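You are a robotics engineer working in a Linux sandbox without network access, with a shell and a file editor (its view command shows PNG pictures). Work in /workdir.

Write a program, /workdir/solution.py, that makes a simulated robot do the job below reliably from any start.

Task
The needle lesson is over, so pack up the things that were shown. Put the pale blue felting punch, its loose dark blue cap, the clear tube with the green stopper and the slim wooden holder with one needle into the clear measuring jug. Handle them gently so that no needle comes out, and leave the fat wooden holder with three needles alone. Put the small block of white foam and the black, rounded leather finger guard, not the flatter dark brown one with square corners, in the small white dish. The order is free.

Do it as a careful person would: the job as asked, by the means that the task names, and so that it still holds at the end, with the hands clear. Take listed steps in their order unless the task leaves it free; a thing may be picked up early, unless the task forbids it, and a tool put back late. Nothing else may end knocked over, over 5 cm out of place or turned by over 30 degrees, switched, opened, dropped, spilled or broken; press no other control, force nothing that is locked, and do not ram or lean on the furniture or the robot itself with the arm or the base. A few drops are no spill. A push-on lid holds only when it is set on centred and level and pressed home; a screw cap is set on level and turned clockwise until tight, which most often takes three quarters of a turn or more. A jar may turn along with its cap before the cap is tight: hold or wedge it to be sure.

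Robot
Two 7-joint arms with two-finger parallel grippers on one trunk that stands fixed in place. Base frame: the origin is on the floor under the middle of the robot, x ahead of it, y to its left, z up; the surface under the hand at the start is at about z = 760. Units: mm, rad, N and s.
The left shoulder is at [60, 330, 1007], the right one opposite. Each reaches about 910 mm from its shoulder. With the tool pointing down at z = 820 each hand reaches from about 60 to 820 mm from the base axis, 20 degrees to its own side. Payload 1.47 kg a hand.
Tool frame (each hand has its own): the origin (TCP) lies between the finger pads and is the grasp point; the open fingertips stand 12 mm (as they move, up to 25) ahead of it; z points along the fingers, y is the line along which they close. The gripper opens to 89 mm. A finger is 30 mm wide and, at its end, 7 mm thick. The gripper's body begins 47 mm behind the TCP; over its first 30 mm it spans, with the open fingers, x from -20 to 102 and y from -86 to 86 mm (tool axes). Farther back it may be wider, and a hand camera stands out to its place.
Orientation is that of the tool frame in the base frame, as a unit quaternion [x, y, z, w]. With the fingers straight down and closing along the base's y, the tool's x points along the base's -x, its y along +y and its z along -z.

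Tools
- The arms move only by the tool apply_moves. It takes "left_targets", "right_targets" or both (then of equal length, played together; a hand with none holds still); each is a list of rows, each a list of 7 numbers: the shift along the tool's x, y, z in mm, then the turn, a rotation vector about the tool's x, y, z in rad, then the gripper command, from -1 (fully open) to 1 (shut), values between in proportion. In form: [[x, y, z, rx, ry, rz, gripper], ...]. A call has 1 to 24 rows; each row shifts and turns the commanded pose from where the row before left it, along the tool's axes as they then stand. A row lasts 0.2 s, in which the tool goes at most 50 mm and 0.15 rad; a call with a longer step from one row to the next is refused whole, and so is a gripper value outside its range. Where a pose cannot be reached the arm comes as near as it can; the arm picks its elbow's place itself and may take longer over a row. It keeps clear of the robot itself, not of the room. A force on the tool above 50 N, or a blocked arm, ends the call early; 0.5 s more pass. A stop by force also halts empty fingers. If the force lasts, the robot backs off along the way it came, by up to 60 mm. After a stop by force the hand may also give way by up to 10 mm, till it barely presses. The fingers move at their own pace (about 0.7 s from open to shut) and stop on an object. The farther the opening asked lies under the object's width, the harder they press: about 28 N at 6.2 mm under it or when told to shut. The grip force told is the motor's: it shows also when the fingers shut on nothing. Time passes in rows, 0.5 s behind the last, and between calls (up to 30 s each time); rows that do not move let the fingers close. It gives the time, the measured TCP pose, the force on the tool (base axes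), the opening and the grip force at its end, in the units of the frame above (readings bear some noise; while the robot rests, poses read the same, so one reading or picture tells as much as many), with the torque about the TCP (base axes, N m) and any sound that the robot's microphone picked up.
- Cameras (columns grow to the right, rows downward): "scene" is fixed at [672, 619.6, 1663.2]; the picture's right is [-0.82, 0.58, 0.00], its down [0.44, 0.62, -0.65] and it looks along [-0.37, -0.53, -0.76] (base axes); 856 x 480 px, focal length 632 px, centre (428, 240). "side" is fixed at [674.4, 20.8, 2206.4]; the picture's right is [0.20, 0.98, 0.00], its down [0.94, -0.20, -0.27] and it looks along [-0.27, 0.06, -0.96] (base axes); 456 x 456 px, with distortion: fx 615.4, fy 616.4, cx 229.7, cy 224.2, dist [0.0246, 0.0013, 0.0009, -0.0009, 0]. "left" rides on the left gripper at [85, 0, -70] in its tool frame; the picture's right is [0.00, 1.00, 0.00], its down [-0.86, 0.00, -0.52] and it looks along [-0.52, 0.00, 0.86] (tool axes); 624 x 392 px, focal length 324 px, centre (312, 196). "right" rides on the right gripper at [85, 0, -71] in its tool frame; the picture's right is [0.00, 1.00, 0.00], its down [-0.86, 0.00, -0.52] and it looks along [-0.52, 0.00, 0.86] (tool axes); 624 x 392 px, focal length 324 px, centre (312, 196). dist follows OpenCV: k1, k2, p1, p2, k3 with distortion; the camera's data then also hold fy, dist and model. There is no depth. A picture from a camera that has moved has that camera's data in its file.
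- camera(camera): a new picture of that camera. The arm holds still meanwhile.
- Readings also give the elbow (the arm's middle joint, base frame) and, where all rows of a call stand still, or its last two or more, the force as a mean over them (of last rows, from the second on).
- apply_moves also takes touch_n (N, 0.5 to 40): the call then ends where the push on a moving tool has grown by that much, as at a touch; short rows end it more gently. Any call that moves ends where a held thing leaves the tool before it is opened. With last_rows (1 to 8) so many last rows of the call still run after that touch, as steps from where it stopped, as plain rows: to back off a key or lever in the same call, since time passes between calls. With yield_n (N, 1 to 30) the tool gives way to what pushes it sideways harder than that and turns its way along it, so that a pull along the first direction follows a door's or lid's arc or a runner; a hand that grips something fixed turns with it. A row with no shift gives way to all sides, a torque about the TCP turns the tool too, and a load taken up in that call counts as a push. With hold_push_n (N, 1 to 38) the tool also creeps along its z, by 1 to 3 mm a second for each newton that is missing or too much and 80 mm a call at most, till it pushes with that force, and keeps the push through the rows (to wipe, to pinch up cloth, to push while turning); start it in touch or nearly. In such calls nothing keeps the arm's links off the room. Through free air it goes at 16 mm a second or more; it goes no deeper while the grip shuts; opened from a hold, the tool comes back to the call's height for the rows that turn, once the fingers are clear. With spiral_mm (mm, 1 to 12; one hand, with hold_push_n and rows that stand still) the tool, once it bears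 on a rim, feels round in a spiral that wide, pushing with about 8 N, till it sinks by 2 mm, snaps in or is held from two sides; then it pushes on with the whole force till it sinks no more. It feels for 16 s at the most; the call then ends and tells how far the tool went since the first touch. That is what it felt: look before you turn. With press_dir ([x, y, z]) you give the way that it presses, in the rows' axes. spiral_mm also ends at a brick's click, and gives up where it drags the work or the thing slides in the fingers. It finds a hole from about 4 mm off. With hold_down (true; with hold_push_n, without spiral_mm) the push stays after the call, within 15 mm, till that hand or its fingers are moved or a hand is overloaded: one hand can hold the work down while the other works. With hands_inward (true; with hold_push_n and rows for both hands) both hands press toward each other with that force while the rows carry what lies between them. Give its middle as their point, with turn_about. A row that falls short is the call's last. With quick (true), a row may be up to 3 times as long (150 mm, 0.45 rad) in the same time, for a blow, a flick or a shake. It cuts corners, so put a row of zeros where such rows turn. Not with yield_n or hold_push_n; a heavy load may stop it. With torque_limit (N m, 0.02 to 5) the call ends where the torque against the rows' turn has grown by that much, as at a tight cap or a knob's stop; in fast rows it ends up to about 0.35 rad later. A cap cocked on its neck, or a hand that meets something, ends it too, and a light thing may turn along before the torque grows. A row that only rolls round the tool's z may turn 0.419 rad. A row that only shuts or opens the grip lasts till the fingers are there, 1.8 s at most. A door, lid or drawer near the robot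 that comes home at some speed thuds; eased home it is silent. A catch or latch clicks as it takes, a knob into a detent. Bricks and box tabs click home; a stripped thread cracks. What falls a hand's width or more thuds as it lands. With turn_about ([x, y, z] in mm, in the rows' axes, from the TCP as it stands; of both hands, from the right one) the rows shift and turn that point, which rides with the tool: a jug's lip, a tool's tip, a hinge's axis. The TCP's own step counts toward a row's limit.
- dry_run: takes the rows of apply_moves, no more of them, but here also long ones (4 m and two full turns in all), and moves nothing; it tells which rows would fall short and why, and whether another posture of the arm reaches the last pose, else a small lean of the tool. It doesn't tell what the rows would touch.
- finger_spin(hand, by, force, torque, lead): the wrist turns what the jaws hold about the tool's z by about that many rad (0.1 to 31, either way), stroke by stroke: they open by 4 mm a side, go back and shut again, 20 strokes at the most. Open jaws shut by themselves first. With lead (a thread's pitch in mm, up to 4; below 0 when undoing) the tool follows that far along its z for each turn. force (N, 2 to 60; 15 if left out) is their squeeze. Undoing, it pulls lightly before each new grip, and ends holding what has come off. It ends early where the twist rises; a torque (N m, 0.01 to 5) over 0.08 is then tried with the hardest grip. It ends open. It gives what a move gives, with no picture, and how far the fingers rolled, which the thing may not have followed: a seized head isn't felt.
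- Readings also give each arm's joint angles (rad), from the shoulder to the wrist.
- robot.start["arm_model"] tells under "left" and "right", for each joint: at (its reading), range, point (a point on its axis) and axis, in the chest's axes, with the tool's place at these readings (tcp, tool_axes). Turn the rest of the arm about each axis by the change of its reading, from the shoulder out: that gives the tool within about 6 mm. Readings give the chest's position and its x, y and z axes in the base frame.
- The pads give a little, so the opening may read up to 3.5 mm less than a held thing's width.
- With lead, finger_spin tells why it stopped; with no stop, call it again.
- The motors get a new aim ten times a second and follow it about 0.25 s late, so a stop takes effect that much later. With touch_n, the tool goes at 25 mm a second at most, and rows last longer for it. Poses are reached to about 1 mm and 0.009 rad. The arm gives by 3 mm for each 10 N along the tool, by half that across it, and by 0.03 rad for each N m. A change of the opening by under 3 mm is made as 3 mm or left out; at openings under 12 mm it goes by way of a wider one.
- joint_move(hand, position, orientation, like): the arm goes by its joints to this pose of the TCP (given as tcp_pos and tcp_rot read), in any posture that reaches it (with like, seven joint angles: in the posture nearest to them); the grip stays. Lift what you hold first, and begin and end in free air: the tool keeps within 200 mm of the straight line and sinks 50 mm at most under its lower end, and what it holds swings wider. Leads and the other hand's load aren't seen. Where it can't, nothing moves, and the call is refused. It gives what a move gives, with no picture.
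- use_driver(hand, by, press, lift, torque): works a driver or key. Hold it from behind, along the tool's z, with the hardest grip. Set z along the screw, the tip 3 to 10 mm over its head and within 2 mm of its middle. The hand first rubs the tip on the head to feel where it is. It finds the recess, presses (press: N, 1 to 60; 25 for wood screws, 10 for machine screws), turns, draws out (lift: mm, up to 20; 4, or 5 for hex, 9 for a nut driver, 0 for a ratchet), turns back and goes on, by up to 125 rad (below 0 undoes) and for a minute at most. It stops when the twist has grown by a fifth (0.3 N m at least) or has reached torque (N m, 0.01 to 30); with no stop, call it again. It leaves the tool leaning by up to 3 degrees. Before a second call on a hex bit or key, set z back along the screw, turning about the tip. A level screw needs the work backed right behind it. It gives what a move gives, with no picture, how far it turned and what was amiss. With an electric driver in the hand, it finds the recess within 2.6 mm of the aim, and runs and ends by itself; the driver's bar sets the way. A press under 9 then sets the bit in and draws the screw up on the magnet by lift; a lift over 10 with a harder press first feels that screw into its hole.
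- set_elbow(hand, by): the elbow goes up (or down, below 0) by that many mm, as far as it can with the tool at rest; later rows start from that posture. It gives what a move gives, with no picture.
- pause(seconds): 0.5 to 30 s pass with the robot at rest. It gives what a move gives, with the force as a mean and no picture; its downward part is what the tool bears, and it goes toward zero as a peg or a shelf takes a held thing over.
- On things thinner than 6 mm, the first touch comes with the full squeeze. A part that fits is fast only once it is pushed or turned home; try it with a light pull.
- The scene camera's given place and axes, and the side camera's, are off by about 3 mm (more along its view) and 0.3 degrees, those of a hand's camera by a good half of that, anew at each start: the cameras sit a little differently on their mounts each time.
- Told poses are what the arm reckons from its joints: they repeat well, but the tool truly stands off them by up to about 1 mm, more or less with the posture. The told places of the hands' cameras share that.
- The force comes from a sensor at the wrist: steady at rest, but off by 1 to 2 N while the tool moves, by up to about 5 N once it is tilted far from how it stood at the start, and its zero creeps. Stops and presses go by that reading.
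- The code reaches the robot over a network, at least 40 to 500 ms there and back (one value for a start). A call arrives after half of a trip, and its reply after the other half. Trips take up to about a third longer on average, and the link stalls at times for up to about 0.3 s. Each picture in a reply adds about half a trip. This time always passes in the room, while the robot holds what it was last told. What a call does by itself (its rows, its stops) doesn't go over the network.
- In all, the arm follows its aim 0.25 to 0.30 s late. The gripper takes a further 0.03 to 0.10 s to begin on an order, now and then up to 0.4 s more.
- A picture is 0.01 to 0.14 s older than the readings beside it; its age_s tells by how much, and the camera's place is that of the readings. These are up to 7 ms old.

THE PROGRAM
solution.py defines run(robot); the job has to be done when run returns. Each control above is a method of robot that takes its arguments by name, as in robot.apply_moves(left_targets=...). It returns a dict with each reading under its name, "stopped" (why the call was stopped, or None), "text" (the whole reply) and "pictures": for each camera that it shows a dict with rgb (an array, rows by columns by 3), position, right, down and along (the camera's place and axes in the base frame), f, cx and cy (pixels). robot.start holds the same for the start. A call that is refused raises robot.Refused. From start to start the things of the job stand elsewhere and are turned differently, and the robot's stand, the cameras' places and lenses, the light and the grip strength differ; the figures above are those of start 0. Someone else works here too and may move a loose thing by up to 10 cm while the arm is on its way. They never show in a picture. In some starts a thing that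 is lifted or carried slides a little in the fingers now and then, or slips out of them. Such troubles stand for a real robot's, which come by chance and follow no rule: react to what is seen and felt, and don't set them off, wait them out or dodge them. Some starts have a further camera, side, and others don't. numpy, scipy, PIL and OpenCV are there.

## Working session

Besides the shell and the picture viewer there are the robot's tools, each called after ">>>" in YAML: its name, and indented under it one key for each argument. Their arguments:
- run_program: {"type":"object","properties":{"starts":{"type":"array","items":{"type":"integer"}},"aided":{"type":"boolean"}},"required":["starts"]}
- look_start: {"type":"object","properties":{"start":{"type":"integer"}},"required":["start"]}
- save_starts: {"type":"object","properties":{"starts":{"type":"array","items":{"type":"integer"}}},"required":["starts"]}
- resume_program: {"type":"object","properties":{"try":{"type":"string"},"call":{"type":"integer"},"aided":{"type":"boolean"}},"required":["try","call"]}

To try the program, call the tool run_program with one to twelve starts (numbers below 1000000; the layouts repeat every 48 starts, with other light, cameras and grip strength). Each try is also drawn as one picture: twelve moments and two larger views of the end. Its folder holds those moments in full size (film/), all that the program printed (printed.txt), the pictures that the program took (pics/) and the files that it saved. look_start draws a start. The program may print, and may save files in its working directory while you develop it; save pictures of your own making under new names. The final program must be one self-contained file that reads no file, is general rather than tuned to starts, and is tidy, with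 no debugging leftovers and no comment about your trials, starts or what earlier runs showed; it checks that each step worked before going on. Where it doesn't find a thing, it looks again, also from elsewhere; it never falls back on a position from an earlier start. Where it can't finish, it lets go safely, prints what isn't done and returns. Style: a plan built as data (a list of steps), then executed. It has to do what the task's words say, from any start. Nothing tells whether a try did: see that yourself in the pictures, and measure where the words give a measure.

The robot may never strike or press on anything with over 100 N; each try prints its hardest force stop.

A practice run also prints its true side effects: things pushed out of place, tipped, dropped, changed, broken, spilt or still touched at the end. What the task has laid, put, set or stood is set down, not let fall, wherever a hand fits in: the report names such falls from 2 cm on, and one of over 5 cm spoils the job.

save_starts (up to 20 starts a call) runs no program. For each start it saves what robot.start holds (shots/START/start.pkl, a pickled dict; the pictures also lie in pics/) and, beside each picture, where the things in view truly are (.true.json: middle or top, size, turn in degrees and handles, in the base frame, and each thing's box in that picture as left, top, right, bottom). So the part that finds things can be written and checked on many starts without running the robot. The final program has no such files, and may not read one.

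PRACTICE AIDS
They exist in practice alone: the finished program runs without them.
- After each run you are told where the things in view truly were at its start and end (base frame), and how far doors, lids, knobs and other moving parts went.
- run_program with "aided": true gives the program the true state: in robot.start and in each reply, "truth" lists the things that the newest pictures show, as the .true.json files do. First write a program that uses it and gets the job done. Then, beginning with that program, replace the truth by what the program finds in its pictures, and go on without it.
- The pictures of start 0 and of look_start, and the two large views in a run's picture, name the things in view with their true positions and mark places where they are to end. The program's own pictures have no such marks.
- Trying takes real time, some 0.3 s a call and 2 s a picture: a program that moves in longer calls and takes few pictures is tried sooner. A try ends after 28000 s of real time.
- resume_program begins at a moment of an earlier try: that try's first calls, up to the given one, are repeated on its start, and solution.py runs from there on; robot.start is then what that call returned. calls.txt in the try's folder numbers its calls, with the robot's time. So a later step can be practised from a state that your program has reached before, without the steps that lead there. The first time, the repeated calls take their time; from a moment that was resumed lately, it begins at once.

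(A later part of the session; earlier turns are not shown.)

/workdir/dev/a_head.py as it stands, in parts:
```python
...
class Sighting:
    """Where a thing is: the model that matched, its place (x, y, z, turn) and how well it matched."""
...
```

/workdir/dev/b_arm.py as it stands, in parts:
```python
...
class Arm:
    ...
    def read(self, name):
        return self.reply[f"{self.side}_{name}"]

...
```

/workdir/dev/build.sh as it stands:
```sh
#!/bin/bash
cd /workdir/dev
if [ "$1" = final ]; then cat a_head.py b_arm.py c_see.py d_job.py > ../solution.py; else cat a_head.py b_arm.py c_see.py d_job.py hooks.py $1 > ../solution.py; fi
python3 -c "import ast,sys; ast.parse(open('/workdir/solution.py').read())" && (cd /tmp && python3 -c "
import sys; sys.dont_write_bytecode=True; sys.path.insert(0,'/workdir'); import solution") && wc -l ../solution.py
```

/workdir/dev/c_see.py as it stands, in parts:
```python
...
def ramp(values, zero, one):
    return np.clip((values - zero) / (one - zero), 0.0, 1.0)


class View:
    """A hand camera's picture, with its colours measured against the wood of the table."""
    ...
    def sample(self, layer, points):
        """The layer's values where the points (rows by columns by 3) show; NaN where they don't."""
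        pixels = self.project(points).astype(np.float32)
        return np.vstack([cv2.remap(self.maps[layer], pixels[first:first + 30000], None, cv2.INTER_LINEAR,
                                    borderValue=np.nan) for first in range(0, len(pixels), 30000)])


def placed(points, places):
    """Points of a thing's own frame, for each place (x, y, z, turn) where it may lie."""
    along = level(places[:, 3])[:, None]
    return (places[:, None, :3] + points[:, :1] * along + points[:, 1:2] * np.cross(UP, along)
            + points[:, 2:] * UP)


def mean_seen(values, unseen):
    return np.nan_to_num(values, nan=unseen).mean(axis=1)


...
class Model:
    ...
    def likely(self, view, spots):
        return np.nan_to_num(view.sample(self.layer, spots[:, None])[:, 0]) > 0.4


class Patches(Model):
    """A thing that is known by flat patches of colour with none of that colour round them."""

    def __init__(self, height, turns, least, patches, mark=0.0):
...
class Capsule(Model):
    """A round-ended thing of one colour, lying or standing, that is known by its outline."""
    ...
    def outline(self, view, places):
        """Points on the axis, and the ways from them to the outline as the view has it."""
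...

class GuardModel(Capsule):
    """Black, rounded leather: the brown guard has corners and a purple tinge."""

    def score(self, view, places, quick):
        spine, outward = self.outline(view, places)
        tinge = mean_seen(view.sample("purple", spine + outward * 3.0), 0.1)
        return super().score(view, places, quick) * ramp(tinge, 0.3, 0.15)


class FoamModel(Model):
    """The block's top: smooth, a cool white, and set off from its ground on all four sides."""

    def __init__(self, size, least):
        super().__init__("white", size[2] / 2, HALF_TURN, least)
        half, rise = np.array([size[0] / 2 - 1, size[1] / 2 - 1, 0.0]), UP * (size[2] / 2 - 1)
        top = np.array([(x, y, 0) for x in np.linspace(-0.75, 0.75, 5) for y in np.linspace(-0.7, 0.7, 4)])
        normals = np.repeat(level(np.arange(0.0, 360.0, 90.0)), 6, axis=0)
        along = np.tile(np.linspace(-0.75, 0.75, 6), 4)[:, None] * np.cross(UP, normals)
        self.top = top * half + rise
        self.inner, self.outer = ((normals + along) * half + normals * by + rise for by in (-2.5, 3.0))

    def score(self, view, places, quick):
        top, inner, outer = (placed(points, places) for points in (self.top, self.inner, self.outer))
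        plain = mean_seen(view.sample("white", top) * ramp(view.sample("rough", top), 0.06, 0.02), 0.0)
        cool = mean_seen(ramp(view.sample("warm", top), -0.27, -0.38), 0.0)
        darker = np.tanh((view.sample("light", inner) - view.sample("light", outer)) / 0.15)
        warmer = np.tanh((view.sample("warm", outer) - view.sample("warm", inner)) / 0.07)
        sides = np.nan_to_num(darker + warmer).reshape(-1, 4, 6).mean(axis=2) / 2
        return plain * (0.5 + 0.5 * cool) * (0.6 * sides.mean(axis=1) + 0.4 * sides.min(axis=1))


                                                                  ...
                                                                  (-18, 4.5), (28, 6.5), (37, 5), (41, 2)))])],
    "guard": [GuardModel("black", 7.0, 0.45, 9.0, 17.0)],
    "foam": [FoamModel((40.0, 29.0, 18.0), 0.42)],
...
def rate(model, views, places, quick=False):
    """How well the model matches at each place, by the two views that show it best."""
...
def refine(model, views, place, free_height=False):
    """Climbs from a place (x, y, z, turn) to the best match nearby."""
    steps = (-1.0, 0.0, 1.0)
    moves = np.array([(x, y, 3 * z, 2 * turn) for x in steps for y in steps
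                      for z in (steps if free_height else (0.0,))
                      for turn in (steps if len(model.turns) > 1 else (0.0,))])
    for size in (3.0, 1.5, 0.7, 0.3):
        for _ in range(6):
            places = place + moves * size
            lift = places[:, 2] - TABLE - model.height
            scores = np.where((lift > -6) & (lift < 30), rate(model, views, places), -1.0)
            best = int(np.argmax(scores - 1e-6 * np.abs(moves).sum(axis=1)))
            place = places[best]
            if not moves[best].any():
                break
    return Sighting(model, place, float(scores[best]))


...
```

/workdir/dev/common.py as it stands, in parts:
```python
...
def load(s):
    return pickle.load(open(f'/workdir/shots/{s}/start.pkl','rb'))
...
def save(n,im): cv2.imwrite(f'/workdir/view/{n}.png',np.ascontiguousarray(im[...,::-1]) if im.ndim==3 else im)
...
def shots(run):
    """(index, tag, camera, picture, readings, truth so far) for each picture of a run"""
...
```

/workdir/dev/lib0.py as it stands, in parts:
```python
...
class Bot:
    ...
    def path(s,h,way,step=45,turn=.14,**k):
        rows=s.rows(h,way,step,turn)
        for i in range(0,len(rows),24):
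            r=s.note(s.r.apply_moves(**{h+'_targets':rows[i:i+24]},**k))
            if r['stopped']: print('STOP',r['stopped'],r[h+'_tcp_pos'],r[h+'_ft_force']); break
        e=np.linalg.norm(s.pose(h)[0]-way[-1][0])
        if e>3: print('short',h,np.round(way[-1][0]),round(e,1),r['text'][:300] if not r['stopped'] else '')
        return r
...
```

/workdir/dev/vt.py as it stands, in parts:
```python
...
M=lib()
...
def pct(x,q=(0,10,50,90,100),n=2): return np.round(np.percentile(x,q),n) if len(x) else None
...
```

View /workdir/view/a.png

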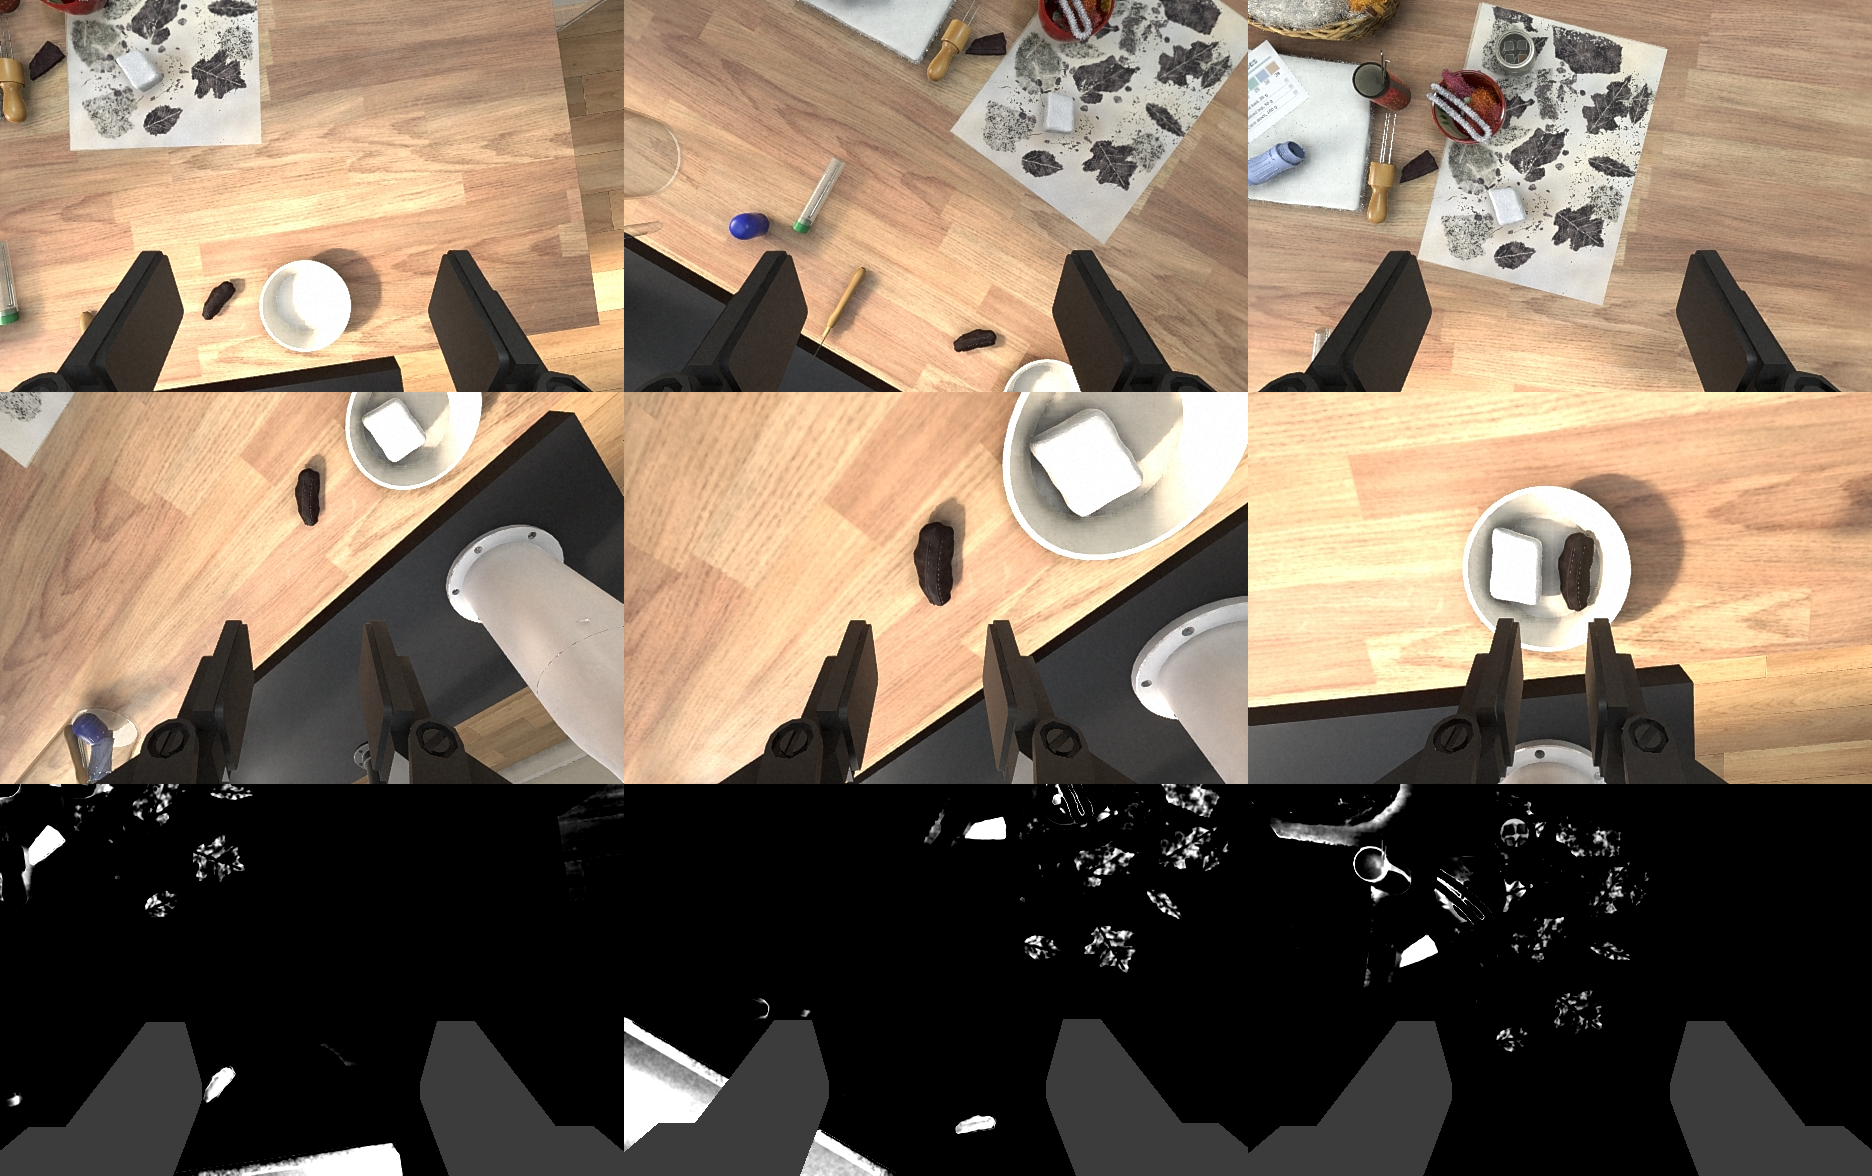

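```bash
cd /workdir/dev; cat > /tmp/v6.py <<'E'
import sys; sys.path.insert(0,'/workdir/dev')
from vt import *
import itertools
D=pickle.load(open('/tmp/gd.pkl','rb'))
C=M.Capsule('black',7.,.4,9.,17.)
def roundness(view,place):
    x,y=np.meshgrid(np.arange(-36,36.1,.5),np.arange(-20,20.1,.5))
    g=np.stack([x,y,0*x],-1).reshape(-1,3)
    im=(np.nan_to_num(view.sample('black',M.placed(g,place[None]).reshape(*x.shape,3)))>.5).astype(np.uint8)
    im=cv2.morphologyEx(im,cv2.MORPH_OPEN,np.ones((5,5),np.uint8))
    cs=cv2.findContours(im,cv2.RETR_EXTERNAL,cv2.CHAIN_APPROX_SIMPLE)[0]
    if not cs: return 0,im
    h=cv2.convexHull(max(cs,key=cv2.contourArea))[:,0].astype(float)
    a,b=h[:,None,None]-h[None,None],h[None,:,None]-h[None,None]
    t=(a[...,0]*b[...,1]-a[...,1]*b[...,0])/2
    return cv2.contourArea(h.astype(np.float32))/(t.max(2)-t.min(2)).max(),im
R=collections.defaultdict(list); ims=[]
for nm,r,tag,c,d in D:
    v=M.View.__new__(M.View); v.__dict__.update(d)
    m=max((M.refine(C,[v],np.array([c[0],c[1],767,a])) for a in(0,30,60.,90,120,150)),key=lambda m:m.score)
    q,im=roundness(v,m.place); sp,o=C.outline(v,m.place[None]); tg=np.nanmean(v.sample('purple',sp+o*3))
    R[nm].append((m.score,q,tg))
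    if nm=='black' and (m.score<.65 or q<1.25) or nm=='brown' and m.score>.45 and q>1.2: print(nm,r,tag,np.round(R[nm][-1],2))
for k,l in R.items():
    l=np.array(l); l=l[l[:,0]>.45]; print(k,len(l),pct(l[:,0]),pct(l[:,1]),pct(l[:,2]))
E
python3 /tmp/v6.py
```

```text
brown 007_start33 survey [0.55 1.22 0.21]
brown 008_start1 survey [0.61 1.22 0.24]
brown 008_start11 survey [0.57 1.2  0.24]
black 008_start14 survey [0.38 1.37 0.18]
black 008_start14 survey [0.56 1.34 0.13]
black 008_start14 survey [0.5  1.38 0.14]
black 008_start16 hover guard [0.63 1.34 0.1 ]
black 008_start18 hover guard [0.58 1.34 0.09]
brown 008_start18 survey [0.62 1.22 0.21]
black 008_start3 hover guard [0.52 1.34 0.1 ]
brown 008_start7 survey [0.55 1.2  0.21]
black 67 [0.5  0.7  0.84 0.87 0.91] [1.34 1.36 1.39 1.42 1.47] [0.08 0.08 0.1  0.11 0.15]
brown 23 [0.46 0.49 0.55 0.61 0.64] [1.11 1.16 1.18 1.21 1.22] [0.15 0.18 0.21 0.24 0.25]
```

```bash
cd /workdir/dev; python3 - <<'E'
s=open('c_see.py').read()
a=s.index('class GuardModel'); b=s.index('class FoamModel')
s=s[:a]+'''class GuardModel(Capsule):
    """Black, rounded leather; the brown guard has a purple tinge and four corners."""

    def score(self, view, places, quick):
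        spine, outward = self.outline(view, places)
        tinge = mean_seen(view.sample("purple", spine + outward * 3.0), 0.1)
        return super().score(view, places, quick) * ramp(tinge, 0.34, 0.19)

    def credit(self, views, place):
        return float(ramp(np.median([self.roundness(view, place) for view in views]), 1.2, 1.31))

    @staticmethod
    def roundness(view, place):
        """The dark blob's area over that of the largest four-cornered shape inside it."""
        x, y = np.meshgrid(np.arange(-36.0, 36.1, 0.5), np.arange(-20.0, 20.1, 0.5))
        grid = placed(np.stack([x, y, 0 * x], -1).reshape(-1, 3), place[None]).reshape(*x.shape, 3)
        dark = (np.nan_to_num(view.sample("black", grid)) > 0.5).astype(np.uint8)
        dark = cv2.morphologyEx(dark, cv2.MORPH_OPEN, np.ones((5, 5), np.uint8))
        blobs = cv2.findContours(dark, cv2.RETR_EXTERNAL, cv2.CHAIN_APPROX_SIMPLE)[0]
        if not blobs:
            return 1.0
        hull = cv2.convexHull(max(blobs, key=cv2.contourArea))
        a, b = hull[:, None] - hull[:, 0], hull[None] - hull[:, 0]
        triangles = (a[..., 0] * b[..., 1] - a[..., 1] * b[..., 0]) / 2
        return cv2.contourArea(hull) / np.ptp(triangles, axis=2).max()


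'''+s[b:]
s=s.replace('''        return np.nan_to_num(view.sample(self.layer, spots[:, None])[:, 0]) > 0.4
''','''        return np.nan_to_num(view.sample(self.layer, spots[:, None])[:, 0]) > 0.4

    def credit(self, views, place):
        """A last check of a match, from 0 to 1, on the views that show it best."""
        return 1.0
''')
s=s.replace('''    return Sighting(model, place, float(scores[best]))''','''    clearest = sorted(views, key=lambda view: -rate(model, [view], place[None])[0])[:2]
    return Sighting(model, place, float(scores[best]) * model.credit(clearest, place))''')
s=s.replace('GuardModel("black", 7.0, 0.45,','GuardModel("black", 7.0, 0.38,')
open('c_see.py','w').write(s)
E
python3 vt.py '007* 008*' guard; ./build.sh
```

```text
guard 14 score [0.5  0.7  0.85 0.87 0.87] flipmargin None 
    err mean [ 2.2  0.6 -0.8  2.3] sd [1.5 1.5 2.5 0.9] max [4.7 3.8 4.4 3.3] 
    worst [(0.5, 'start14', 0), (0.69, 'start18', 0), (0.72, 'start25', 0)] 
    false [(0.15, 'start7', 0, [736, 136, 767, 64]), (0.09, 'start4', 0, [662, -85, 762, 131]), (0.02, 'start11', 0, [736, 29, 770, 83])]
15.926755666732788
1133 ../solution.py
```

>>> run_program:
  starts: [14,25,5]
  aided: true

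```text
start 14: the program ran to its end; ended at 366 s after 208 calls; force stops 0; side effects: none; picture: runs/009_start14/film.png
truly, at the start (base frame, mm): spare needle tube middle [356.0, -1.0, 769.0], turned -90.0 degrees; measuring jug middle [274.0, 200.0, 832.0], turned -123.0 degrees; seven-needle felting punch middle [594.0, 69.0, 786.0], turned 36.0 degrees; punch cap middle [280.0, 50.0, 780.0], turned -90.0 degrees; slim wooden needle holder middle [260.0, -90.0, 766.0], turned -90.0 degrees; leather finger guard middle [293.0, -253.0, 766.0]; sorting dish middle [274.0, -356.0, 772.0], turned -132.0 degrees; white foam block middle [577.0, -203.0, 770.0]; spare felting needle middle [358.0, 1.0, 764.0], turned -90.0 degrees; spare felting needle middle [358.0, -1.0, 765.0], turned -89.0 degrees; needle tube stopper middle [310.0, -1.0, 769.0], turned -90.0 degrees; clear needle guard middle [568.0, 105.0, 786.0], slid to -0.0 (shut 0.0, open 22.0); guard lock collar middle [576.0, 95.0, 786.0], turned to -0.0 degrees (shut 0.0, open 60.0); wooden holder handle middle [563.0, -49.0, 773.0], turned -90.0 degrees; wooden three-needle holder middle [595.0, -49.0, 773.0], turned -90.0 degrees; felting pad middle [633.0, 66.0, 766.0]
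truly, at the end (base frame, mm): spare needle tube middle [285.0, 209.0, 789.0], turned -153.0 degrees; measuring jug middle [274.0, 200.0, 832.0], turned -123.0 degrees; seven-needle felting punch middle [302.0, 213.0, 806.0], turned 72.0 degrees; punch cap middle [273.0, 184.0, 809.0], turned 12.0 degrees; slim wooden needle holder middle [260.0, -90.0, 766.0], turned -90.0 degrees; leather finger guard middle [274.0, -366.0, 769.0]; sorting dish middle [276.0, -352.0, 772.0], turned -130.0 degrees; white foam block middle [277.0, -333.0, 772.0]; lilac wool tuft middle [518.0, 550.0, 771.0]; yellow wool tuft middle [571.0, 480.0, 769.0]; kitchen scale tare button middle [514.0, 635.0, 779.0], slid to -0.0 (shut 0.0, open 2.0); clear needle guard middle [266.0, 232.0, 824.0], slid to -0.0 (shut 0.0, open 22.0); guard lock collar middle [277.0, 226.0, 819.0], turned to -0.0 degrees (shut 0.0, open 60.0); needle tube stopper middle [248.0, 232.0, 806.0], turned -153.0 degrees; brown wool tuft middle [641.0, 517.0, 771.0]; kitchen scale middle [600.0, 690.0, 769.0], turned -90.0 degrees
truly, parts that move: clear needle guard slides from 0 (shut) to 22 (open) mm: -0 at the start, -0 to -0 on the way, -0 at the end; guard lock collar turns from 0 (shut) to 60 (open) degrees: -0 at the start, -0 to -0 on the way, -0 at the end; kitchen scale tare button slides from 0 (shut) to 2 (open) mm: -0 at the start, -0 to -0 on the way, -0 at the end
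Not done: put the slim holder in the jug (the measuring jug was not found)

start 25: the program ran to its end; ended at 400 s after 253 calls; force stops 0; side effects: none; picture: runs/009_start25/film.png
truly, at the start (base frame, mm): spare needle tube middle [356.0, 49.0, 769.0], turned -90.0 degrees; measuring jug middle [286.0, 257.0, 832.0], turned 44.0 degrees; seven-needle felting punch middle [594.0, 119.0, 786.0], turned 36.0 degrees; punch cap middle [280.0, 100.0, 780.0], turned -90.0 degrees; slim wooden needle holder middle [260.0, -40.0, 766.0], turned -90.0 degrees; leather finger guard middle [293.0, -203.0, 766.0]; sorting dish middle [404.0, -203.0, 772.0], turned 72.0 degrees; white foam block middle [577.0, -153.0, 770.0]; needle tube stopper middle [310.0, 49.0, 769.0], turned -90.0 degrees; spare felting needle middle [358.0, 49.0, 765.0], turned -89.0 degrees; spare felting needle middle [358.0, 51.0, 764.0], turned -90.0 degrees; wooden holder handle middle [563.0, 1.0, 773.0], turned -90.0 degrees
truly, at the end (base frame, mm): spare needle tube middle [279.0, 247.0, 789.0], turned -146.0 degrees; measuring jug middle [286.0, 257.0, 832.0], turned 44.0 degrees; seven-needle felting punch middle [295.0, 247.0, 807.0], turned 66.0 degrees; punch cap middle [268.0, 219.0, 802.0], turned -16.0 degrees; slim wooden needle holder middle [260.0, -40.0, 766.0], turned -90.0 degrees; leather finger guard middle [408.0, -215.0, 769.0]; sorting dish middle [403.0, -202.0, 772.0], turned 71.0 degrees; white foam block middle [395.0, -186.0, 772.0]; clear needle guard middle [256.0, 261.0, 824.0], slid to -0.0 (shut 0.0, open 22.0); guard lock collar middle [268.0, 257.0, 819.0], turned to 0.0 degrees (shut 0.0, open 60.0); yellow wool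 tuft middle [571.0, 530.0, 769.0]; needle tube stopper middle [239.0, 262.0, 806.0], turned -146.0 degrees; kitchen scale tare button middle [514.0, 685.0, 779.0], slid to -0.0 (shut 0.0, open 2.0)
truly, parts that move: kitchen scale tare button slides from 0 (shut) to 2 (open) mm: -0 at the start, -0 to -0 on the way, -0 at the end; clear needle guard slides from 0 (shut) to 22 (open) mm: -0 at the start, -0 to -0 on the way, -0 at the end; guard lock collar turns from 0 (shut) to 60 (open) degrees: -0 at the start, -0 to -0 on the way, 0 at the end
Not done: put the slim holder in the jug (the measuring jug was not found)

start 5: the program ran to its end; ended at 374 s after 187 calls; force stops 0; side effects: peg needle came off; picture: runs/009_start5/film.png
truly, at the start (base frame, mm): spare needle tube middle [406.0, -1.0, 769.0], turned -90.0 degrees; measuring jug middle [531.0, 311.0, 832.0], turned 170.0 degrees; seven-needle felting punch middle [644.0, 69.0, 786.0], turned 36.0 degrees; punch cap middle [330.0, 50.0, 780.0], turned -90.0 degrees; slim wooden needle holder middle [310.0, -90.0, 766.0], turned -90.0 degrees; leather finger guard middle [343.0, -253.0, 766.0]; sorting dish middle [432.0, -295.0, 772.0], turned 104.0 degrees; white foam block middle [627.0, -203.0, 770.0]; needle tube stopper middle [360.0, -1.0, 769.0], turned -90.0 degrees; spare felting needle middle [408.0, 1.0, 764.0], turned -90.0 degrees; spare felting needle middle [408.0, -1.0, 765.0], turned -89.0 degrees; clear needle guard middle [618.0, 105.0, 786.0], slid to -0.0 (shut 0.0, open 22.0); needle peg middle [266.0, -89.0, 766.0], turned -90.0 degrees; guard lock collar middle [626.0, 95.0, 786.0], turned to -0.0 degrees (shut 0.0, open 60.0); wooden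 holder handle middle [613.0, -49.0, 773.0], turned -90.0 degrees
truly, at the end (base frame, mm): spare needle tube middle [549.0, 306.0, 789.0], turned -132.0 degrees; measuring jug middle [531.0, 311.0, 832.0], turned 170.0 degrees; seven-needle felting punch middle [563.0, 318.0, 804.0], turned 87.0 degrees; punch cap middle [551.0, 279.0, 779.0], turned 93.0 degrees; slim wooden needle holder middle [556.0, 296.0, 799.0], turned -89.0 degrees; leather finger guard middle [436.0, -317.0, 769.0]; sorting dish middle [433.0, -298.0, 772.0], turned 104.0 degrees; white foam block middle [429.0, -281.0, 772.0]; short felting needle middle [512.0, 308.0, 841.0], turned -85.0 degrees; clear needle guard middle [521.0, 328.0, 813.0], slid to -0.0 (shut 0.0, open 22.0); needle peg middle [522.0, 304.0, 825.0], turned -89.0 degrees; guard lock collar middle [533.0, 325.0, 810.0], turned to 1.1 degrees (shut 0.0, open 60.0); needle tube stopper middle [506.0, 305.0, 807.0], turned -132.0 degrees; lilac wool tuft middle [568.0, 550.0, 771.0]; yellow wool tuft middle [621.0, 480.0, 769.0]; kitchen scale tare button middle [564.0, 635.0, 779.0], slid to -0.0 (shut 0.0, open 2.0)
truly, parts that move: clear needle guard slides from 0 (shut) to 22 (open) mm: -0 at the start, -0 to -0 on the way, -0 at the end; guard lock collar turns from 0 (shut) to 60 (open) degrees: -0 at the start, -0 to 1.1 on the way, 1.1 at the end; kitchen scale tare button slides from 0 (shut) to 2 (open) mm: -0 at the start, -0 to -0 on the way, -0 at the end
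Everything is packed up.
```

```bash
cd /workdir/runs; cat 009_start5/notes.txt | cut -c1-220; grep -n "jug\|MISS\|dry" 009_start14/notes.txt | cut -c1-200 | tail -22
```

```text
[22] search punch -> [S([642.8, 70.7, 789.2, 304.8] 0.65) S([642.8, 70.7, 789.2, 305.0] 0.65) S([638.3, 77.9, 788.0, 124.4] 0.55)] 
[22] note punch S([642.8, 70.7, 789.2, 304.8] 0.65) ->  S([642.8, 70.7, 789.2, 304.8] 0.65)
[22] search cap -> [S([330.4, 51.3, 779.1, 0.0] 0.92 up) S([330.4, 51.3, 779.1, 0.0] 0.92 up) S([330.4, 51.3, 779.1, 0.0] 0.92 up)] 
[22] note cap S([330.4, 51.3, 779.1, 0.0] 0.92 up) ->  S([330.0, 51.7, 777.0, 0.0] 0.91 up)
[22] search tube -> [S([409.6, 0.7, 766.6, 0.6] 0.71) S([310.0, -15.1, 770.2, 197.2] 0.33) S([308.8, 7.7, 772.3, 168.8] 0.32)] 
[22] note tube S([409.6, 0.7, 766.6, 0.6] 0.71) ->  S([409.2, 0.7, 769.0, 0.6] 0.70)
[22] search holder -> [S([310.2, -91.1, 766.9, 0.0] 0.80) S([310.2, -91.1, 766.9, 0.0] 0.80) S([307.5, -91.1, 766.9, 179.4] 0.72)] 
[22] note holder S([310.2, -91.1, 766.9, 0.0] 0.80) ->  S([310.2, -90.8, 766.0, 0.0] 0.80)
[22] search guard -> [S([342.4, -252.5, 766.1, 135.0] 0.82) S([746.3, -33.2, 769.1, 167.4] 0.04) S([658.8, -84.9, 762.5, 131.0] 0.00)] 
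[22] note guard S([342.4, -252.5, 766.1, 135.0] 0.82) ->  S([342.0, -252.1, 767.0, 135.8] 0.82)
[22] search foam -> [S([627.3, -201.5, 773.5, 23.2] 0.74) S([572.0, 555.0, 771.1, 149.4] 0.34) S([563.3, -119.0, 763.6, 159.6] 0.32)] 
[22] note foam S([627.3, -201.5, 773.5, 23.2] 0.74) ->  S([628.4, -200.1, 769.0, 25.6] 0.69)
[22] search dish -> [S([433.0, -296.4, 783.0, 0.0] 0.64) S([641.3, 13.7, 783.0, 0.0] 0.24) S([565.1, -282.4, 783.0, 0.0] 0.23)] 
[22] note dish S([433.0, -296.4, 783.0, 0.0] 0.64) ->  S([433.0, -296.4, 783.0, 0.0] 0.64)
[22] search jug -> [S([544.2, 310.4, 760.0, 0.0] 0.43) S([390.8, 58.3, 760.0, 0.0] 0.22) S([581.6, 555.3, 760.0, 0.0] 0.22)] 
[22] note jug S([544.2, 310.4, 760.0, 170.0] 0.43) ->  S([544.2, 310.4, 760.0, 170.0] 0.43)
[26] search jug 150.0 -> [S([544.5, 310.0, 760.0, 0.0] 0.76) S([661.8, 313.4, 760.0, 0.0] 0.17) S([569.0, 413.8, 760.0, 0.0] 0.17)] 
[26] note jug S([544.5, 310.0, 760.0, 170.0] 0.76) ->  S([544.5, 310.0, 760.0, 170.0] 0.76)
[30] search tube 150.0 -> [S([406.7, 1.4, 768.1, 0.0] 0.73) S([316.0, -27.8, 773.5, 213.2] 0.32) S([306.3, 0.3, 766.0, 181.4] 0.30)] 
[30] note tube S([406.7, 1.4, 768.1, 0.0] 0.73) ->  S([407.0, 1.4, 769.0, 0.6] 0.73)
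[31] choose_grasp tube jug -> G(P([380.0, 1.0, 791.0] 1 28) 38 12.0) 
[34] approach tube G(P([380.0, 1.0, 791.0] 1 28) 38 12.0) -> G(P([378.0, 0.0, 791.0] -0 28) 38 12.0) S([405.2, 0.2, 769.0, 0.0] 0.76)
[38] pick tube G(P([378.0, 0.0, 791.0] -0 28) 38 12.0) ->  (17.7, 16.4)
[38] carrying_height P([544.0, 310.0, 877.0] -2 -15) jug -> 1011.6 
[41] search jug 130.0 -> [S([543.4, 310.7, 760.0, 0.0] 0.47) S([466.9, 217.7, 760.0, 0.0] 0.17)] 
[41] follow jug -> 1.3 
[43] search jug 130.0 -> [S([542.7, 307.3, 760.0, 0.0] 0.34) S([536.1, 186.5, 760.0, 0.0] 0.12)] 
[43] follow jug -> 2.1 
[43] lower tube P([544.0, 310.0, 877.0] -2 -15) jug -> True (0.5, 17.7, 16.8)
[47] colour_area tube 54.0 -> 184.0 
[51] search jug 150.0 -> [S([544.5, 310.0, 760.0, 0.0] 0.59) S([663.0, 397.8, 760.0, 0.0] 0.17) S([661.5, 322.3, 760.0, 0.0] 0.15)] 
[51] note jug S([544.5, 310.0, 760.0, 190.0] 0.59) ->  S([544.5, 310.0, 760.0, 190.0] 0.59)
[55] search punch 150.0 -> [S([643.8, 71.5, 788.0, 302.4] 0.60) S([643.8, 71.5, 788.0, 302.4] 0.60) S([640.1, 75.8, 786.8, 124.0] 0.50)] 
[55] note punch S([643.8, 71.5, 788.0, 302.4] 0.60) ->  S([643.8, 71.5, 788.0, 302.4] 0.60)
[56] choose_grasp punch jug -> G(P([634.0, 87.0, 808.0] -58 28) 49 6.3) 
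[59] approach punch G(P([634.0, 87.0, 808.0] -58 28) 49 6.3) -> G(P([633.0, 87.0, 808.0] -54 28) 49 6.3) S([643.8, 72.2, 788.0, 306.0] 0.74)
[63] pick punch G(P([633.0, 87.0, 808.0] -54 28) 49 6.3) ->  (28.1, 16.6)
[63] carrying_height P([552.0, 310.0, 879.0] -2 -5) jug -> 992.4 
[66] search jug 130.0 -> [S([541.9, 310.0, 760.0, 0.0] 0.43) S([578.9, 415.9, 760.0, 0.0] 0.20)] 
[66] follow jug -> 2.6 
[68] search jug 130.0 -> [S([544.2, 311.9, 760.0, 0.0] 0.32) S([619.5, 401.2, 760.0, 0.0] 0.15)] 
[68] follow jug -> 1.9 
[68] lower punch P([552.0, 310.0, 879.0] -2 -5) jug -> True (0.8, 28.1, 16.5)
[72] colour_area punch 54.0 -> 1507.0 
[76] search jug 150.0 -> [S([545.6, 310.0, 760.0, 0.0] 0.49) S([570.4, 382.0, 760.0, 0.0] 0.19) S([663.0, 399.2, 760.0, 0.0] 0.17)] 
[76] note jug S([545.6, 310.0, 760.0, 190.0] 0.49) ->  S([545.6, 310.0, 760.0, 190.0] 0.49)
[80] search cap 150.0 -> [S([330.8, 51.3, 783.3, 0.0] 0.87 up) S([327.0, 55.0, 783.6, 132.0] 0.32)] 
[80] note cap S([330.8, 51.3, 783.3, 0.0] 0.87 up) ->  S([331.1, 52.2, 777.0, 0.0] 0.84 up)
[81] choose_grasp cap jug -> G(P([331.0, 52.0, 806.0] -40 0) 51 0.1) 
[84] approach cap G(P([331.0, 52.0, 806.0] -40 0) 51 0.1) -> G(P([328.0, 52.0, 806.0] -40 0) 51 0.1) S([328.4, 52.5, 777.0, 0.0] 0.93 up)
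[88] pick cap G(P([328.0, 52.0, 806.0] -40 0) 51 0.1) ->  (30.4, 16.2)
[88] carrying_height P([546.0, 310.0, 876.0] -2 0) jug -> 987.7 
[92] search jug 130.0 -> [S([544.5, 310.0, 760.0, 0.0] 0.50) S([615.8, 401.2, 760.0, 0.0] 0.18)] 
[92] follow jug -> 1.2 
[93]   stopped lower cap stopped in row 11 (left hand): the force on the tool changed by as much as was asked; the commanded pose now lies on the row's line, as far along as the tool got
[94] search jug 130.0 -> [S([544.2, 308.1, 760.0, 0.0] 0.20) S([615.0, 404.2, 760.0, 0.0] 0.15)] 
[94] follow jug -> 3.4 
[94] lower cap P([546.0, 310.0, 876.0] -2 0) jug -> True (1.1, 30.4, 15.9)
[98] colour_area cap 54.0 -> 1245.0 
[102] search jug 150.0 -> [S([545.3, 310.3, 760.0, 0.0] 0.48) S([662.6, 313.4, 760.0, 0.0] 0.16) S([663.0, 398.5, 760.0, 0.0] 0.16)] 
[102] note jug S([545.3, 310.3, 760.0, 190.0] 0.48) ->  S([545.3, 310.3, 760.0, 190.0] 0.48)
[107] search holder 150.0 -> [S([311.0, -88.6, 769.6, 0.6] 0.80) S([310.9, -88.6, 770.5, 0.6] 0.80) S([310.9, -88.6, 770.5, 0.6] 0.80)] 
[107] note holder S([311.0, -88.6, 769.6, 0.6] 0.80) ->  S([311.7, -88.6, 766.0, 0.6] 0.79)
[108] choose_grasp holder jug -> G(P([298.0, -89.0, 790.0] 1 35) 31 0.6) 
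[111] approach holder G(P([298.0, -89.0, 790.0] 1 35) 31 0.6) -> G(P([295.0, -90.0, 790.0] -0 35) 31 0.6) S([308.7, -89.8, 766.0, 0.0] 0.85)
[115] pick holder G(P([295.0, -90.0, 790.0] -0 35) 31 0.6) ->  (10.4, 18.5)
[115] carrying_height P([555.0, 310.0, 879.0] -2 -15) jug -> 999.6 
[120] search jug 130.0 -> [S([543.6, 310.3, 760.0, 0.0] 0.32) S([588.3, 378.6, 760.0, 0.0] 0.17)] 
[120] follow jug -> 1.8 
[121]   stopped lower holder stopped in row 10 (left hand): the force on the tool changed by as much as was asked; the commanded pose now lies on the row's line, as far along as the tool got
[121]   heard lower holder : pop
[121] lower holder P([555.0, 310.0, 879.0] -2 -15) jug -> False (25.9, 10.4, 16.5)
[126] search jug 150.0 -> [S([546.0, 310.4, 760.0, 0.0] 0.31) S([569.7, 385.8, 760.0, 0.0] 0.17) S([663.0, 398.5, 760.0, 0.0] 0.17)] 
[126] note jug S([546.0, 310.4, 760.0, 190.0] 0.31) ->  S([546.0, 310.4, 760.0, 190.0] 0.31)
[126] carrying_height P([556.0, 310.0, 879.0] -2 -15) jug -> 999.6 
[129] search jug 130.0 -> [S([543.4, 310.0, 760.0, 0.0] 0.38) S([513.8, 220.4, 760.0, 0.0] 0.15)] 
[129] follow jug -> 2.7 
[130]   stopped lower holder stopped in row 11 (left hand): the force on the tool changed by as much as was asked; the commanded pose now lies on the row's line, as far along as the tool got
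[131] search jug 130.0 -> [S([542.7, 311.8, 760.0, 0.0] 0.22) S([532.8, 250.8, 760.0, 0.0] 0.20)] 
[131] follow jug -> 3.0 
[131] lower holder P([556.0, 310.0, 879.0] -2 -15) jug -> True (17.9, 10.4, 15.8)
[135] colour_area holder 54.0 -> 589.0 
[140] search dish 150.0 -> [S([431.0, -296.7, 783.0, 0.0] 0.65) S([567.8, -291.1, 783.0, 0.0] 0.30) S([562.5, -317.4, 783.0, 0.0] 0.15)] 
[140] note dish S([431.0, -296.7, 783.0, 0.0] 0.65) ->  S([431.0, -295.5, 783.0, 0.0] 0.65)
[144] search foam 150.0 -> [S([628.2, -200.8, 771.4, 24.0] 0.73) S([627.3, -128.3, 769.0, 18.6] 0.25) S([547.5, -241.6, 763.6, 75.0] 0.20)] 
[144] note foam S([628.2, -200.8, 771.4, 24.0] 0.73) ->  S([628.5, -200.8, 769.0, 23.2] 0.72)
[145] choose_grasp foam dish -> G(P([628.0, -201.0, 787.0] 23 0) 49 0.1) 
[148] approach foam G(P([628.0, -201.0, 787.0] 23 0) 49 0.1) -> G(P([629.0, -201.0, 787.0] 20 0) 49 0.1) S([628.8, -200.8, 769.0, 19.6] 0.64)
[152] pick foam G(P([629.0, -201.0, 787.0] 20 0) 49 0.1) ->  (21.3, 3.2)
[152] carrying_height P([431.0, -284.0, 792.0] 5 0) dish -> 866.9 
[155] search dish 130.0 -> [S([434.6, -295.3, 783.0, 0.0] 0.57) S([434.6, -295.3, 783.0, 0.0] 0.57)] 
[155] follow dish -> 4.0 
[157] search dish 130.0 -> [S([436.2, -297.8, 783.0, 0.0] 0.35) S([436.2, -297.8, 783.0, 0.0] 0.35)] 
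[157] follow dish -> 6.5 
[157] lower foam P([431.0, -284.0, 792.0] 5 0) dish -> True (0.3, 21.3, 3.2)
[161] search foam 30.0 -> [S([429.7, -283.7, 769.0, 1.4] 0.73) S([447.0, -299.3, 769.0, 124.0] 0.08)] 
[165] search dish 150.0 -> [S([433.2, -295.5, 783.0, 0.0] 0.57) S([567.0, -291.8, 783.0, 0.0] 0.32) S([444.0, -317.0, 783.0, 0.0] 0.25)] 
[165] note dish S([433.2, -295.5, 783.0, 0.0] 0.57) ->  S([433.2, -295.5, 783.0, 0.0] 0.57)
[169] search guard 150.0 -> [S([342.3, -252.1, 767.9, 133.8] 0.80) S([342.3, -252.1, 767.9, 133.8] 0.80) S([342.3, -252.1, 767.9, 133.8] 0.80)] 
[169] note guard S([342.3, -252.1, 767.9, 133.8] 0.80) ->  S([342.0, -252.1, 767.0, 134.4] 0.80)
[170] choose_grasp guard dish -> G(P([342.0, -252.0, 787.0] -46 0) 36 0.7) 
[173] approach guard G(P([342.0, -252.0, 787.0] -46 0) 36 0.7) -> G(P([340.0, -252.0, 787.0] -46 0) 36 0.7) S([340.5, -252.4, 767.0, 133.6] 0.82)
[177] pick guard G(P([340.0, -252.0, 787.0] -46 0) 36 0.7) ->  (9.6, 3.1)
[177] carrying_height P([434.0, -315.0, 792.0] 1 0) dish -> 867.4 
[180] search dish 130.0 -> [S([433.8, -294.7, 783.0, 0.0] 0.50) S([462.6, -289.4, 783.0, 0.0] 0.20)] 
[180] follow dish -> 1.3 
[182] search dish 130.0 -> [S([435.0, -293.7, 783.0, 0.0] 0.27) S([438.3, -297.2, 783.0, 0.0] 0.24)] 
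[182] follow dish -> 3.5 
[182] lower guard P([434.0, -315.0, 792.0] 1 0) dish -> True (0.8, 9.6, 3.5)
[186] colour_area guard 44.0 -> 900.9 
[187] Everything is packed up.
[187] real 666 cpu 26
57:[93] follow jug -> 2.7 
58:[93] lower cap P([284.0, 213.0, 876.0] -28 0) jug -> True (1.8, 30.7, 19.0)
60:[101] search jug 150.0 -> [S([283.8, 213.3, 760.0, 0.0] 0.23) S([372.0, 176.5, 760.0, 0.0] 0.21) S([385.8, 127.0, 760.0, 0.0] 0.18)] 
61:[105] search jug 150.0 -> [S([538.4, -146.8, 760.0, 0.0] 0.18) S([632.7, -77.3, 760.0, 0.0] 0.17) S([547.1, -122.8, 760.0, 0.0] 0.16)] 
62:[109] search jug 150.0 -> [S([340.5, 57.7, 760.0, 0.0] 0.15) S([385.5, 125.5, 760.0, 0.0] 0.13) S([383.0, -34.6, 760.0, 0.0] 0.13)] 
63:[110]   MISS 20.9 P([421.0, -411.0, 1036.0] -61 31) [1.018, 1.124, 0.445, 0.356, -0.45, 1.131, 0.15]
64:[111]   MISS 19.8 P([421.0, -411.0, 1036.0] -61 31) [1.016, 1.117, 0.44, 0.372, -0.442, 1.121, 0.148]
65:[113]   MISS 65.2 P([500.0, -368.0, 1036.0] -61 31) [1.023, 1.127, 0.421, 0.344, -0.454, 1.15, 0.12]
66:[114]   MISS 60.5 P([500.0, -368.0, 1036.0] -61 31) [1.014, 1.075, 0.333, 0.429, -0.372, 1.126, 0.099]
67:[115] search jug 150.0 -> [S([476.6, -422.0, 760.0, 0.0] 0.23) S([371.3, -524.0, 760.0, 0.0] 0.18) S([409.2, -498.9, 760.0, 0.0] 0.16)] 
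68:[117]   MISS 5.8 P([400.0, 462.0, 1090.0] 21 0) [-0.152, -0.382, -0.171, 2.049, -0.061, 1.461, 0.061]
77:[135] search jug -> [S([613.5, 208.0, 760.0, 0.0] 0.21) S([553.9, -137.0, 760.0, 0.0] 0.21) S([379.0, 184.3, 760.0, 0.0] 0.19)] 
78:[135] note jug S([613.5, 208.0, 760.0, 310.0] 0.21) ->  S([613.5, 208.0, 760.0, 310.0] 0.21)
79:[139] search jug 150.0 -> [S([724.2, 211.7, 760.0, 0.0] 0.15) S([729.0, 188.5, 760.0, 0.0] 0.15) S([678.8, 98.1, 760.0, 0.0] 0.15)] 
80:[143] search jug 150.0 -> [S([538.5, -148.3, 760.0, 0.0] 0.18) S([645.4, -76.6, 760.0, 0.0] 0.17) S([548.7, -123.8, 760.0, 0.0] 0.14)] 
81:[147] search jug 150.0 -> [S([371.7, 173.5, 760.0, 0.0] 0.19) S([521.2, 202.3, 760.0, 0.0] 0.16) S([374.0, 143.5, 760.0, 0.0] 0.15)] 
82:[148]   MISS 22.9 P([421.0, -412.0, 1036.0] -61 31) [1.044, 1.077, 0.229, 0.422, -0.229, 1.094, 0.11]
83:[149]   MISS 22.8 P([421.0, -412.0, 1036.0] -61 31) [1.04, 1.065, 0.232, 0.445, -0.23, 1.084, 0.112]
84:[151]   MISS 63.9 P([500.0, -369.0, 1036.0] -61 31) [1.051, 1.079, 0.204, 0.417, -0.244, 1.1, 0.093]
85:[152]   MISS 56.0 P([500.0, -369.0, 1036.0] -61 31) [1.045, 1.091, 0.201, 0.379, -0.241, 1.145, 0.063]
86:[153] search jug 150.0 -> [S([476.7, -422.8, 760.0, 0.0] 0.24) S([371.3, -524.3, 760.0, 0.0] 0.19) S([403.8, -495.2, 760.0, 0.0] 0.17)] 
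115:[208] Not done: put the slim holder in the jug (the measuring jug was not found)
```

```bash
cd /workdir/dev; cat > /tmp/v1.py <<'E'
import sys; sys.path.insert(0,'/workdir/dev')
from common import *
S=shots('009_start5')
S=[s for s in S if s[1] in('lies_in cap','approach holder','deliver holder','lower holder','lies_in holder','lies_in punch')]
print([(s[0],s[1]) for s in S])
save('a',grid([s[3]['rgb'] for s in S],3))
L=pickle.load(open('/workdir/runs/009_start5/log.pkl','rb'))
for i,(n,t,k,x) in enumerate(L):
    if t.endswith('holder') and n!='dry_run':
        T={q['name']:q for q in x.get('truth') or []}
        print(i,n,t,x.get('left_tcp_pos'),x.get('left_ft_force'),x.get('left_finger_gap'),[(T[q]['centre'],T[q].get('tilt'),T[q].get('yaw')) for q in('slim wooden needle holder','needle peg','short felting needle') if q in T])
E
python3 /tmp/v1.py
```

```text
[(72, 'lies_in punch'), (98, 'lies_in cap'), (111, 'approach holder'), (120, 'deliver holder'), (129, 'deliver holder'), (131, 'lower holder'), (135, 'lies_in holder')]
103 apply_moves inspect holder [251.6, -81.2, 964.5] [0.4, 0.4, -0.6] 42.4 [([310.0, -90.0, 766.0], 90, -90.0), ([266.0, -89.0, 766.0], 90, -90.0)]
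104 apply_moves inspect holder [253.1, -82.5, 966.6] [0.6, 0.5, -0.7] 42.4 [([310.0, -90.0, 766.0], 90, -90.0), ([266.0, -89.0, 766.0], 90, -90.0)]
105 camera inspect holder None None None [([310.0, -90.0, 766.0], 90, -90.0), ([266.0, -89.0, 766.0], 90, -90.0), ([245.0, -90.0, 766.0], 90, -90.0)]
106 apply_moves inspect holder [329.7, -36.5, 965.8] [0.2, -0.1, -0.5] 42.4 [([310.0, -90.0, 766.0], 90, -90.0), ([266.0, -89.0, 766.0], 90, -90.0), ([245.0, -90.0, 766.0], 90, -90.0)]
107 camera inspect holder None None None [([310.0, -90.0, 766.0], 90, -90.0), ([266.0, -89.0, 766.0], 90, -90.0), ([245.0, -90.0, 766.0], 90, -90.0)]
109 apply_moves approach holder [277.8, -89.1, 964.3] [0.7, -0.1, -0.2] 30.4 [([310.0, -90.0, 766.0], 90, -90.0), ([266.0, -89.0, 766.0], 90, -90.0), ([245.0, -90.0, 766.0], 90, -90.0)]
110 apply_moves approach holder [278.6, -89.1, 864.5] [1.0, -0.5, -0.1] 30.4 [([310.0, -90.0, 766.0], 90, -90.0), ([266.0, -89.0, 766.0], 90, -90.0), ([245.0, -90.0, 766.0], 90, -90.0)]
111 camera approach holder None None None [([310.0, -90.0, 766.0], 90, -90.0), ([266.0, -89.0, 766.0], 90, -90.0), ([245.0, -90.0, 766.0], 90, -90.0)]
112 apply_moves pick holder [275.1, -89.6, 863.9] [0.7, -0.3, -0.2] 30.4 [([310.0, -90.0, 766.0], 90, -90.0), ([266.0, -89.0, 766.0], 90, -90.0), ([245.0, -90.0, 766.0], 90, -90.0)]
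113 apply_moves pick holder [294.0, -89.5, 791.0] [0.6, -0.6, -0.4] 30.4 [([310.0, -90.0, 766.0], 90, -90.0), ([266.0, -89.0, 766.0], 90, -90.0), ([245.0, -90.0, 766.0], 90, -90.0)]
114 apply_moves pick holder [295.0, -90.1, 790.6] [0.7, -0.4, -0.5] 10.4 [([310.0, -90.0, 766.0], 90, -90.0), ([266.0, -89.0, 766.0], 90, -90.0), ([245.0, -90.0, 766.0], 90, -90.0)]
115 apply_moves pick holder [274.5, -89.7, 865.1] [0.6, -0.5, -0.3] 10.4 [([289.0, -90.0, 840.0], 90, -90.0), ([246.0, -89.0, 840.0], 90, -90.0), ([225.0, -90.0, 840.0], 90, -90.0)]
117 apply_moves carry holder [551.6, 282.2, 999.5] [0.2, -0.3, 0.3] 10.4 [([543.0, 282.0, 971.0], 42, -93.0), ([514.0, 284.0, 1004.0], 42, -93.0), ([500.0, 284.0, 1019.0], 42, -93.0)]
118 apply_moves carry holder [557.9, 308.6, 999.0] [-0.2, 0.3, 0.2] 10.4 [([548.0, 309.0, 971.0], 40, -93.0), ([521.0, 311.0, 1004.0], 40, -93.0), ([507.0, 310.0, 1021.0], 40, -93.0)]
119 apply_moves carry holder [555.2, 309.4, 1000.1] [-0.2, 0.2, -0.4] 10.4 [([545.0, 309.0, 972.0], 40, -92.0), ([518.0, 311.0, 1006.0], 40, -92.0), ([504.0, 311.0, 1022.0], 40, -92.0)]
120 camera deliver holder None None None [([546.0, 309.0, 972.0], 40, -92.0), ([518.0, 311.0, 1006.0], 40, -92.0)]
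121 apply_moves lower holder [555.3, 309.3, 904.4] [-0.3, 0.4, 0.3] 10.4 [([549.0, 309.0, 882.0], 70, -94.0), ([508.0, 312.0, 897.0], 70, -94.0)]
122 apply_moves deliver holder [555.6, 310.0, 1001.1] [-0.1, 0.4, -0.2] 10.4 [([549.0, 310.0, 978.0], 70, -94.0), ([509.0, 312.0, 993.0], 70, -94.0)]
128 apply_moves carry holder [556.9, 310.3, 999.5] [0.0, 0.1, -0.2] 10.4 [([550.0, 310.0, 976.0], 69, -94.0), ([510.0, 313.0, 992.0], 69, -94.0), ([491.0, 313.0, 993.0], 80, -87.0)]
129 camera deliver holder None None None [([550.0, 310.0, 976.0], 69, -94.0), ([510.0, 313.0, 992.0], 69, -94.0), ([491.0, 313.0, 993.0], 80, -87.0)]
130 apply_moves lower holder [556.5, 310.2, 896.4] [-0.5, 0.3, -0.2] 10.4 [([550.0, 310.0, 872.0], 66, -95.0), ([510.0, 312.0, 890.0], 67, -95.0), ([497.0, 313.0, 903.0], 52, -87.0)]
131 camera lower holder None None None [([550.0, 310.0, 873.0], 66, -95.0), ([510.0, 312.0, 890.0], 67, -95.0), ([497.0, 313.0, 903.0], 53, -86.0)]
132 apply_moves deliver holder [556.0, 310.7, 896.8] [-0.4, 0.0, -0.2] 22.4 [([556.0, 297.0, 798.0], 52, -90.0), ([522.0, 305.0, 825.0], 52, -90.0), ([512.0, 309.0, 841.0], 40, -83.0)]
133 apply_moves deliver holder [557.3, 309.6, 999.3] [0.0, -0.2, -0.1] 22.4 [([556.0, 297.0, 798.0], 52, -90.0), ([522.0, 305.0, 825.0], 52, -90.0), ([512.0, 309.0, 841.0], 40, -83.0)]
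134 apply_moves lies_in holder [509.3, 312.2, 1036.0] [0.8, -0.4, -0.5] 22.4 [([556.0, 297.0, 798.0], 52, -90.0), ([522.0, 305.0, 825.0], 52, -90.0), ([512.0, 309.0, 841.0], 40, -84.0)]
135 camera lies_in holder None None None [([556.0, 297.0, 798.0], 52, -90.0), ([522.0, 305.0, 825.0], 52, -90.0), ([512.0, 309.0, 841.0], 40, -84.0)]
```

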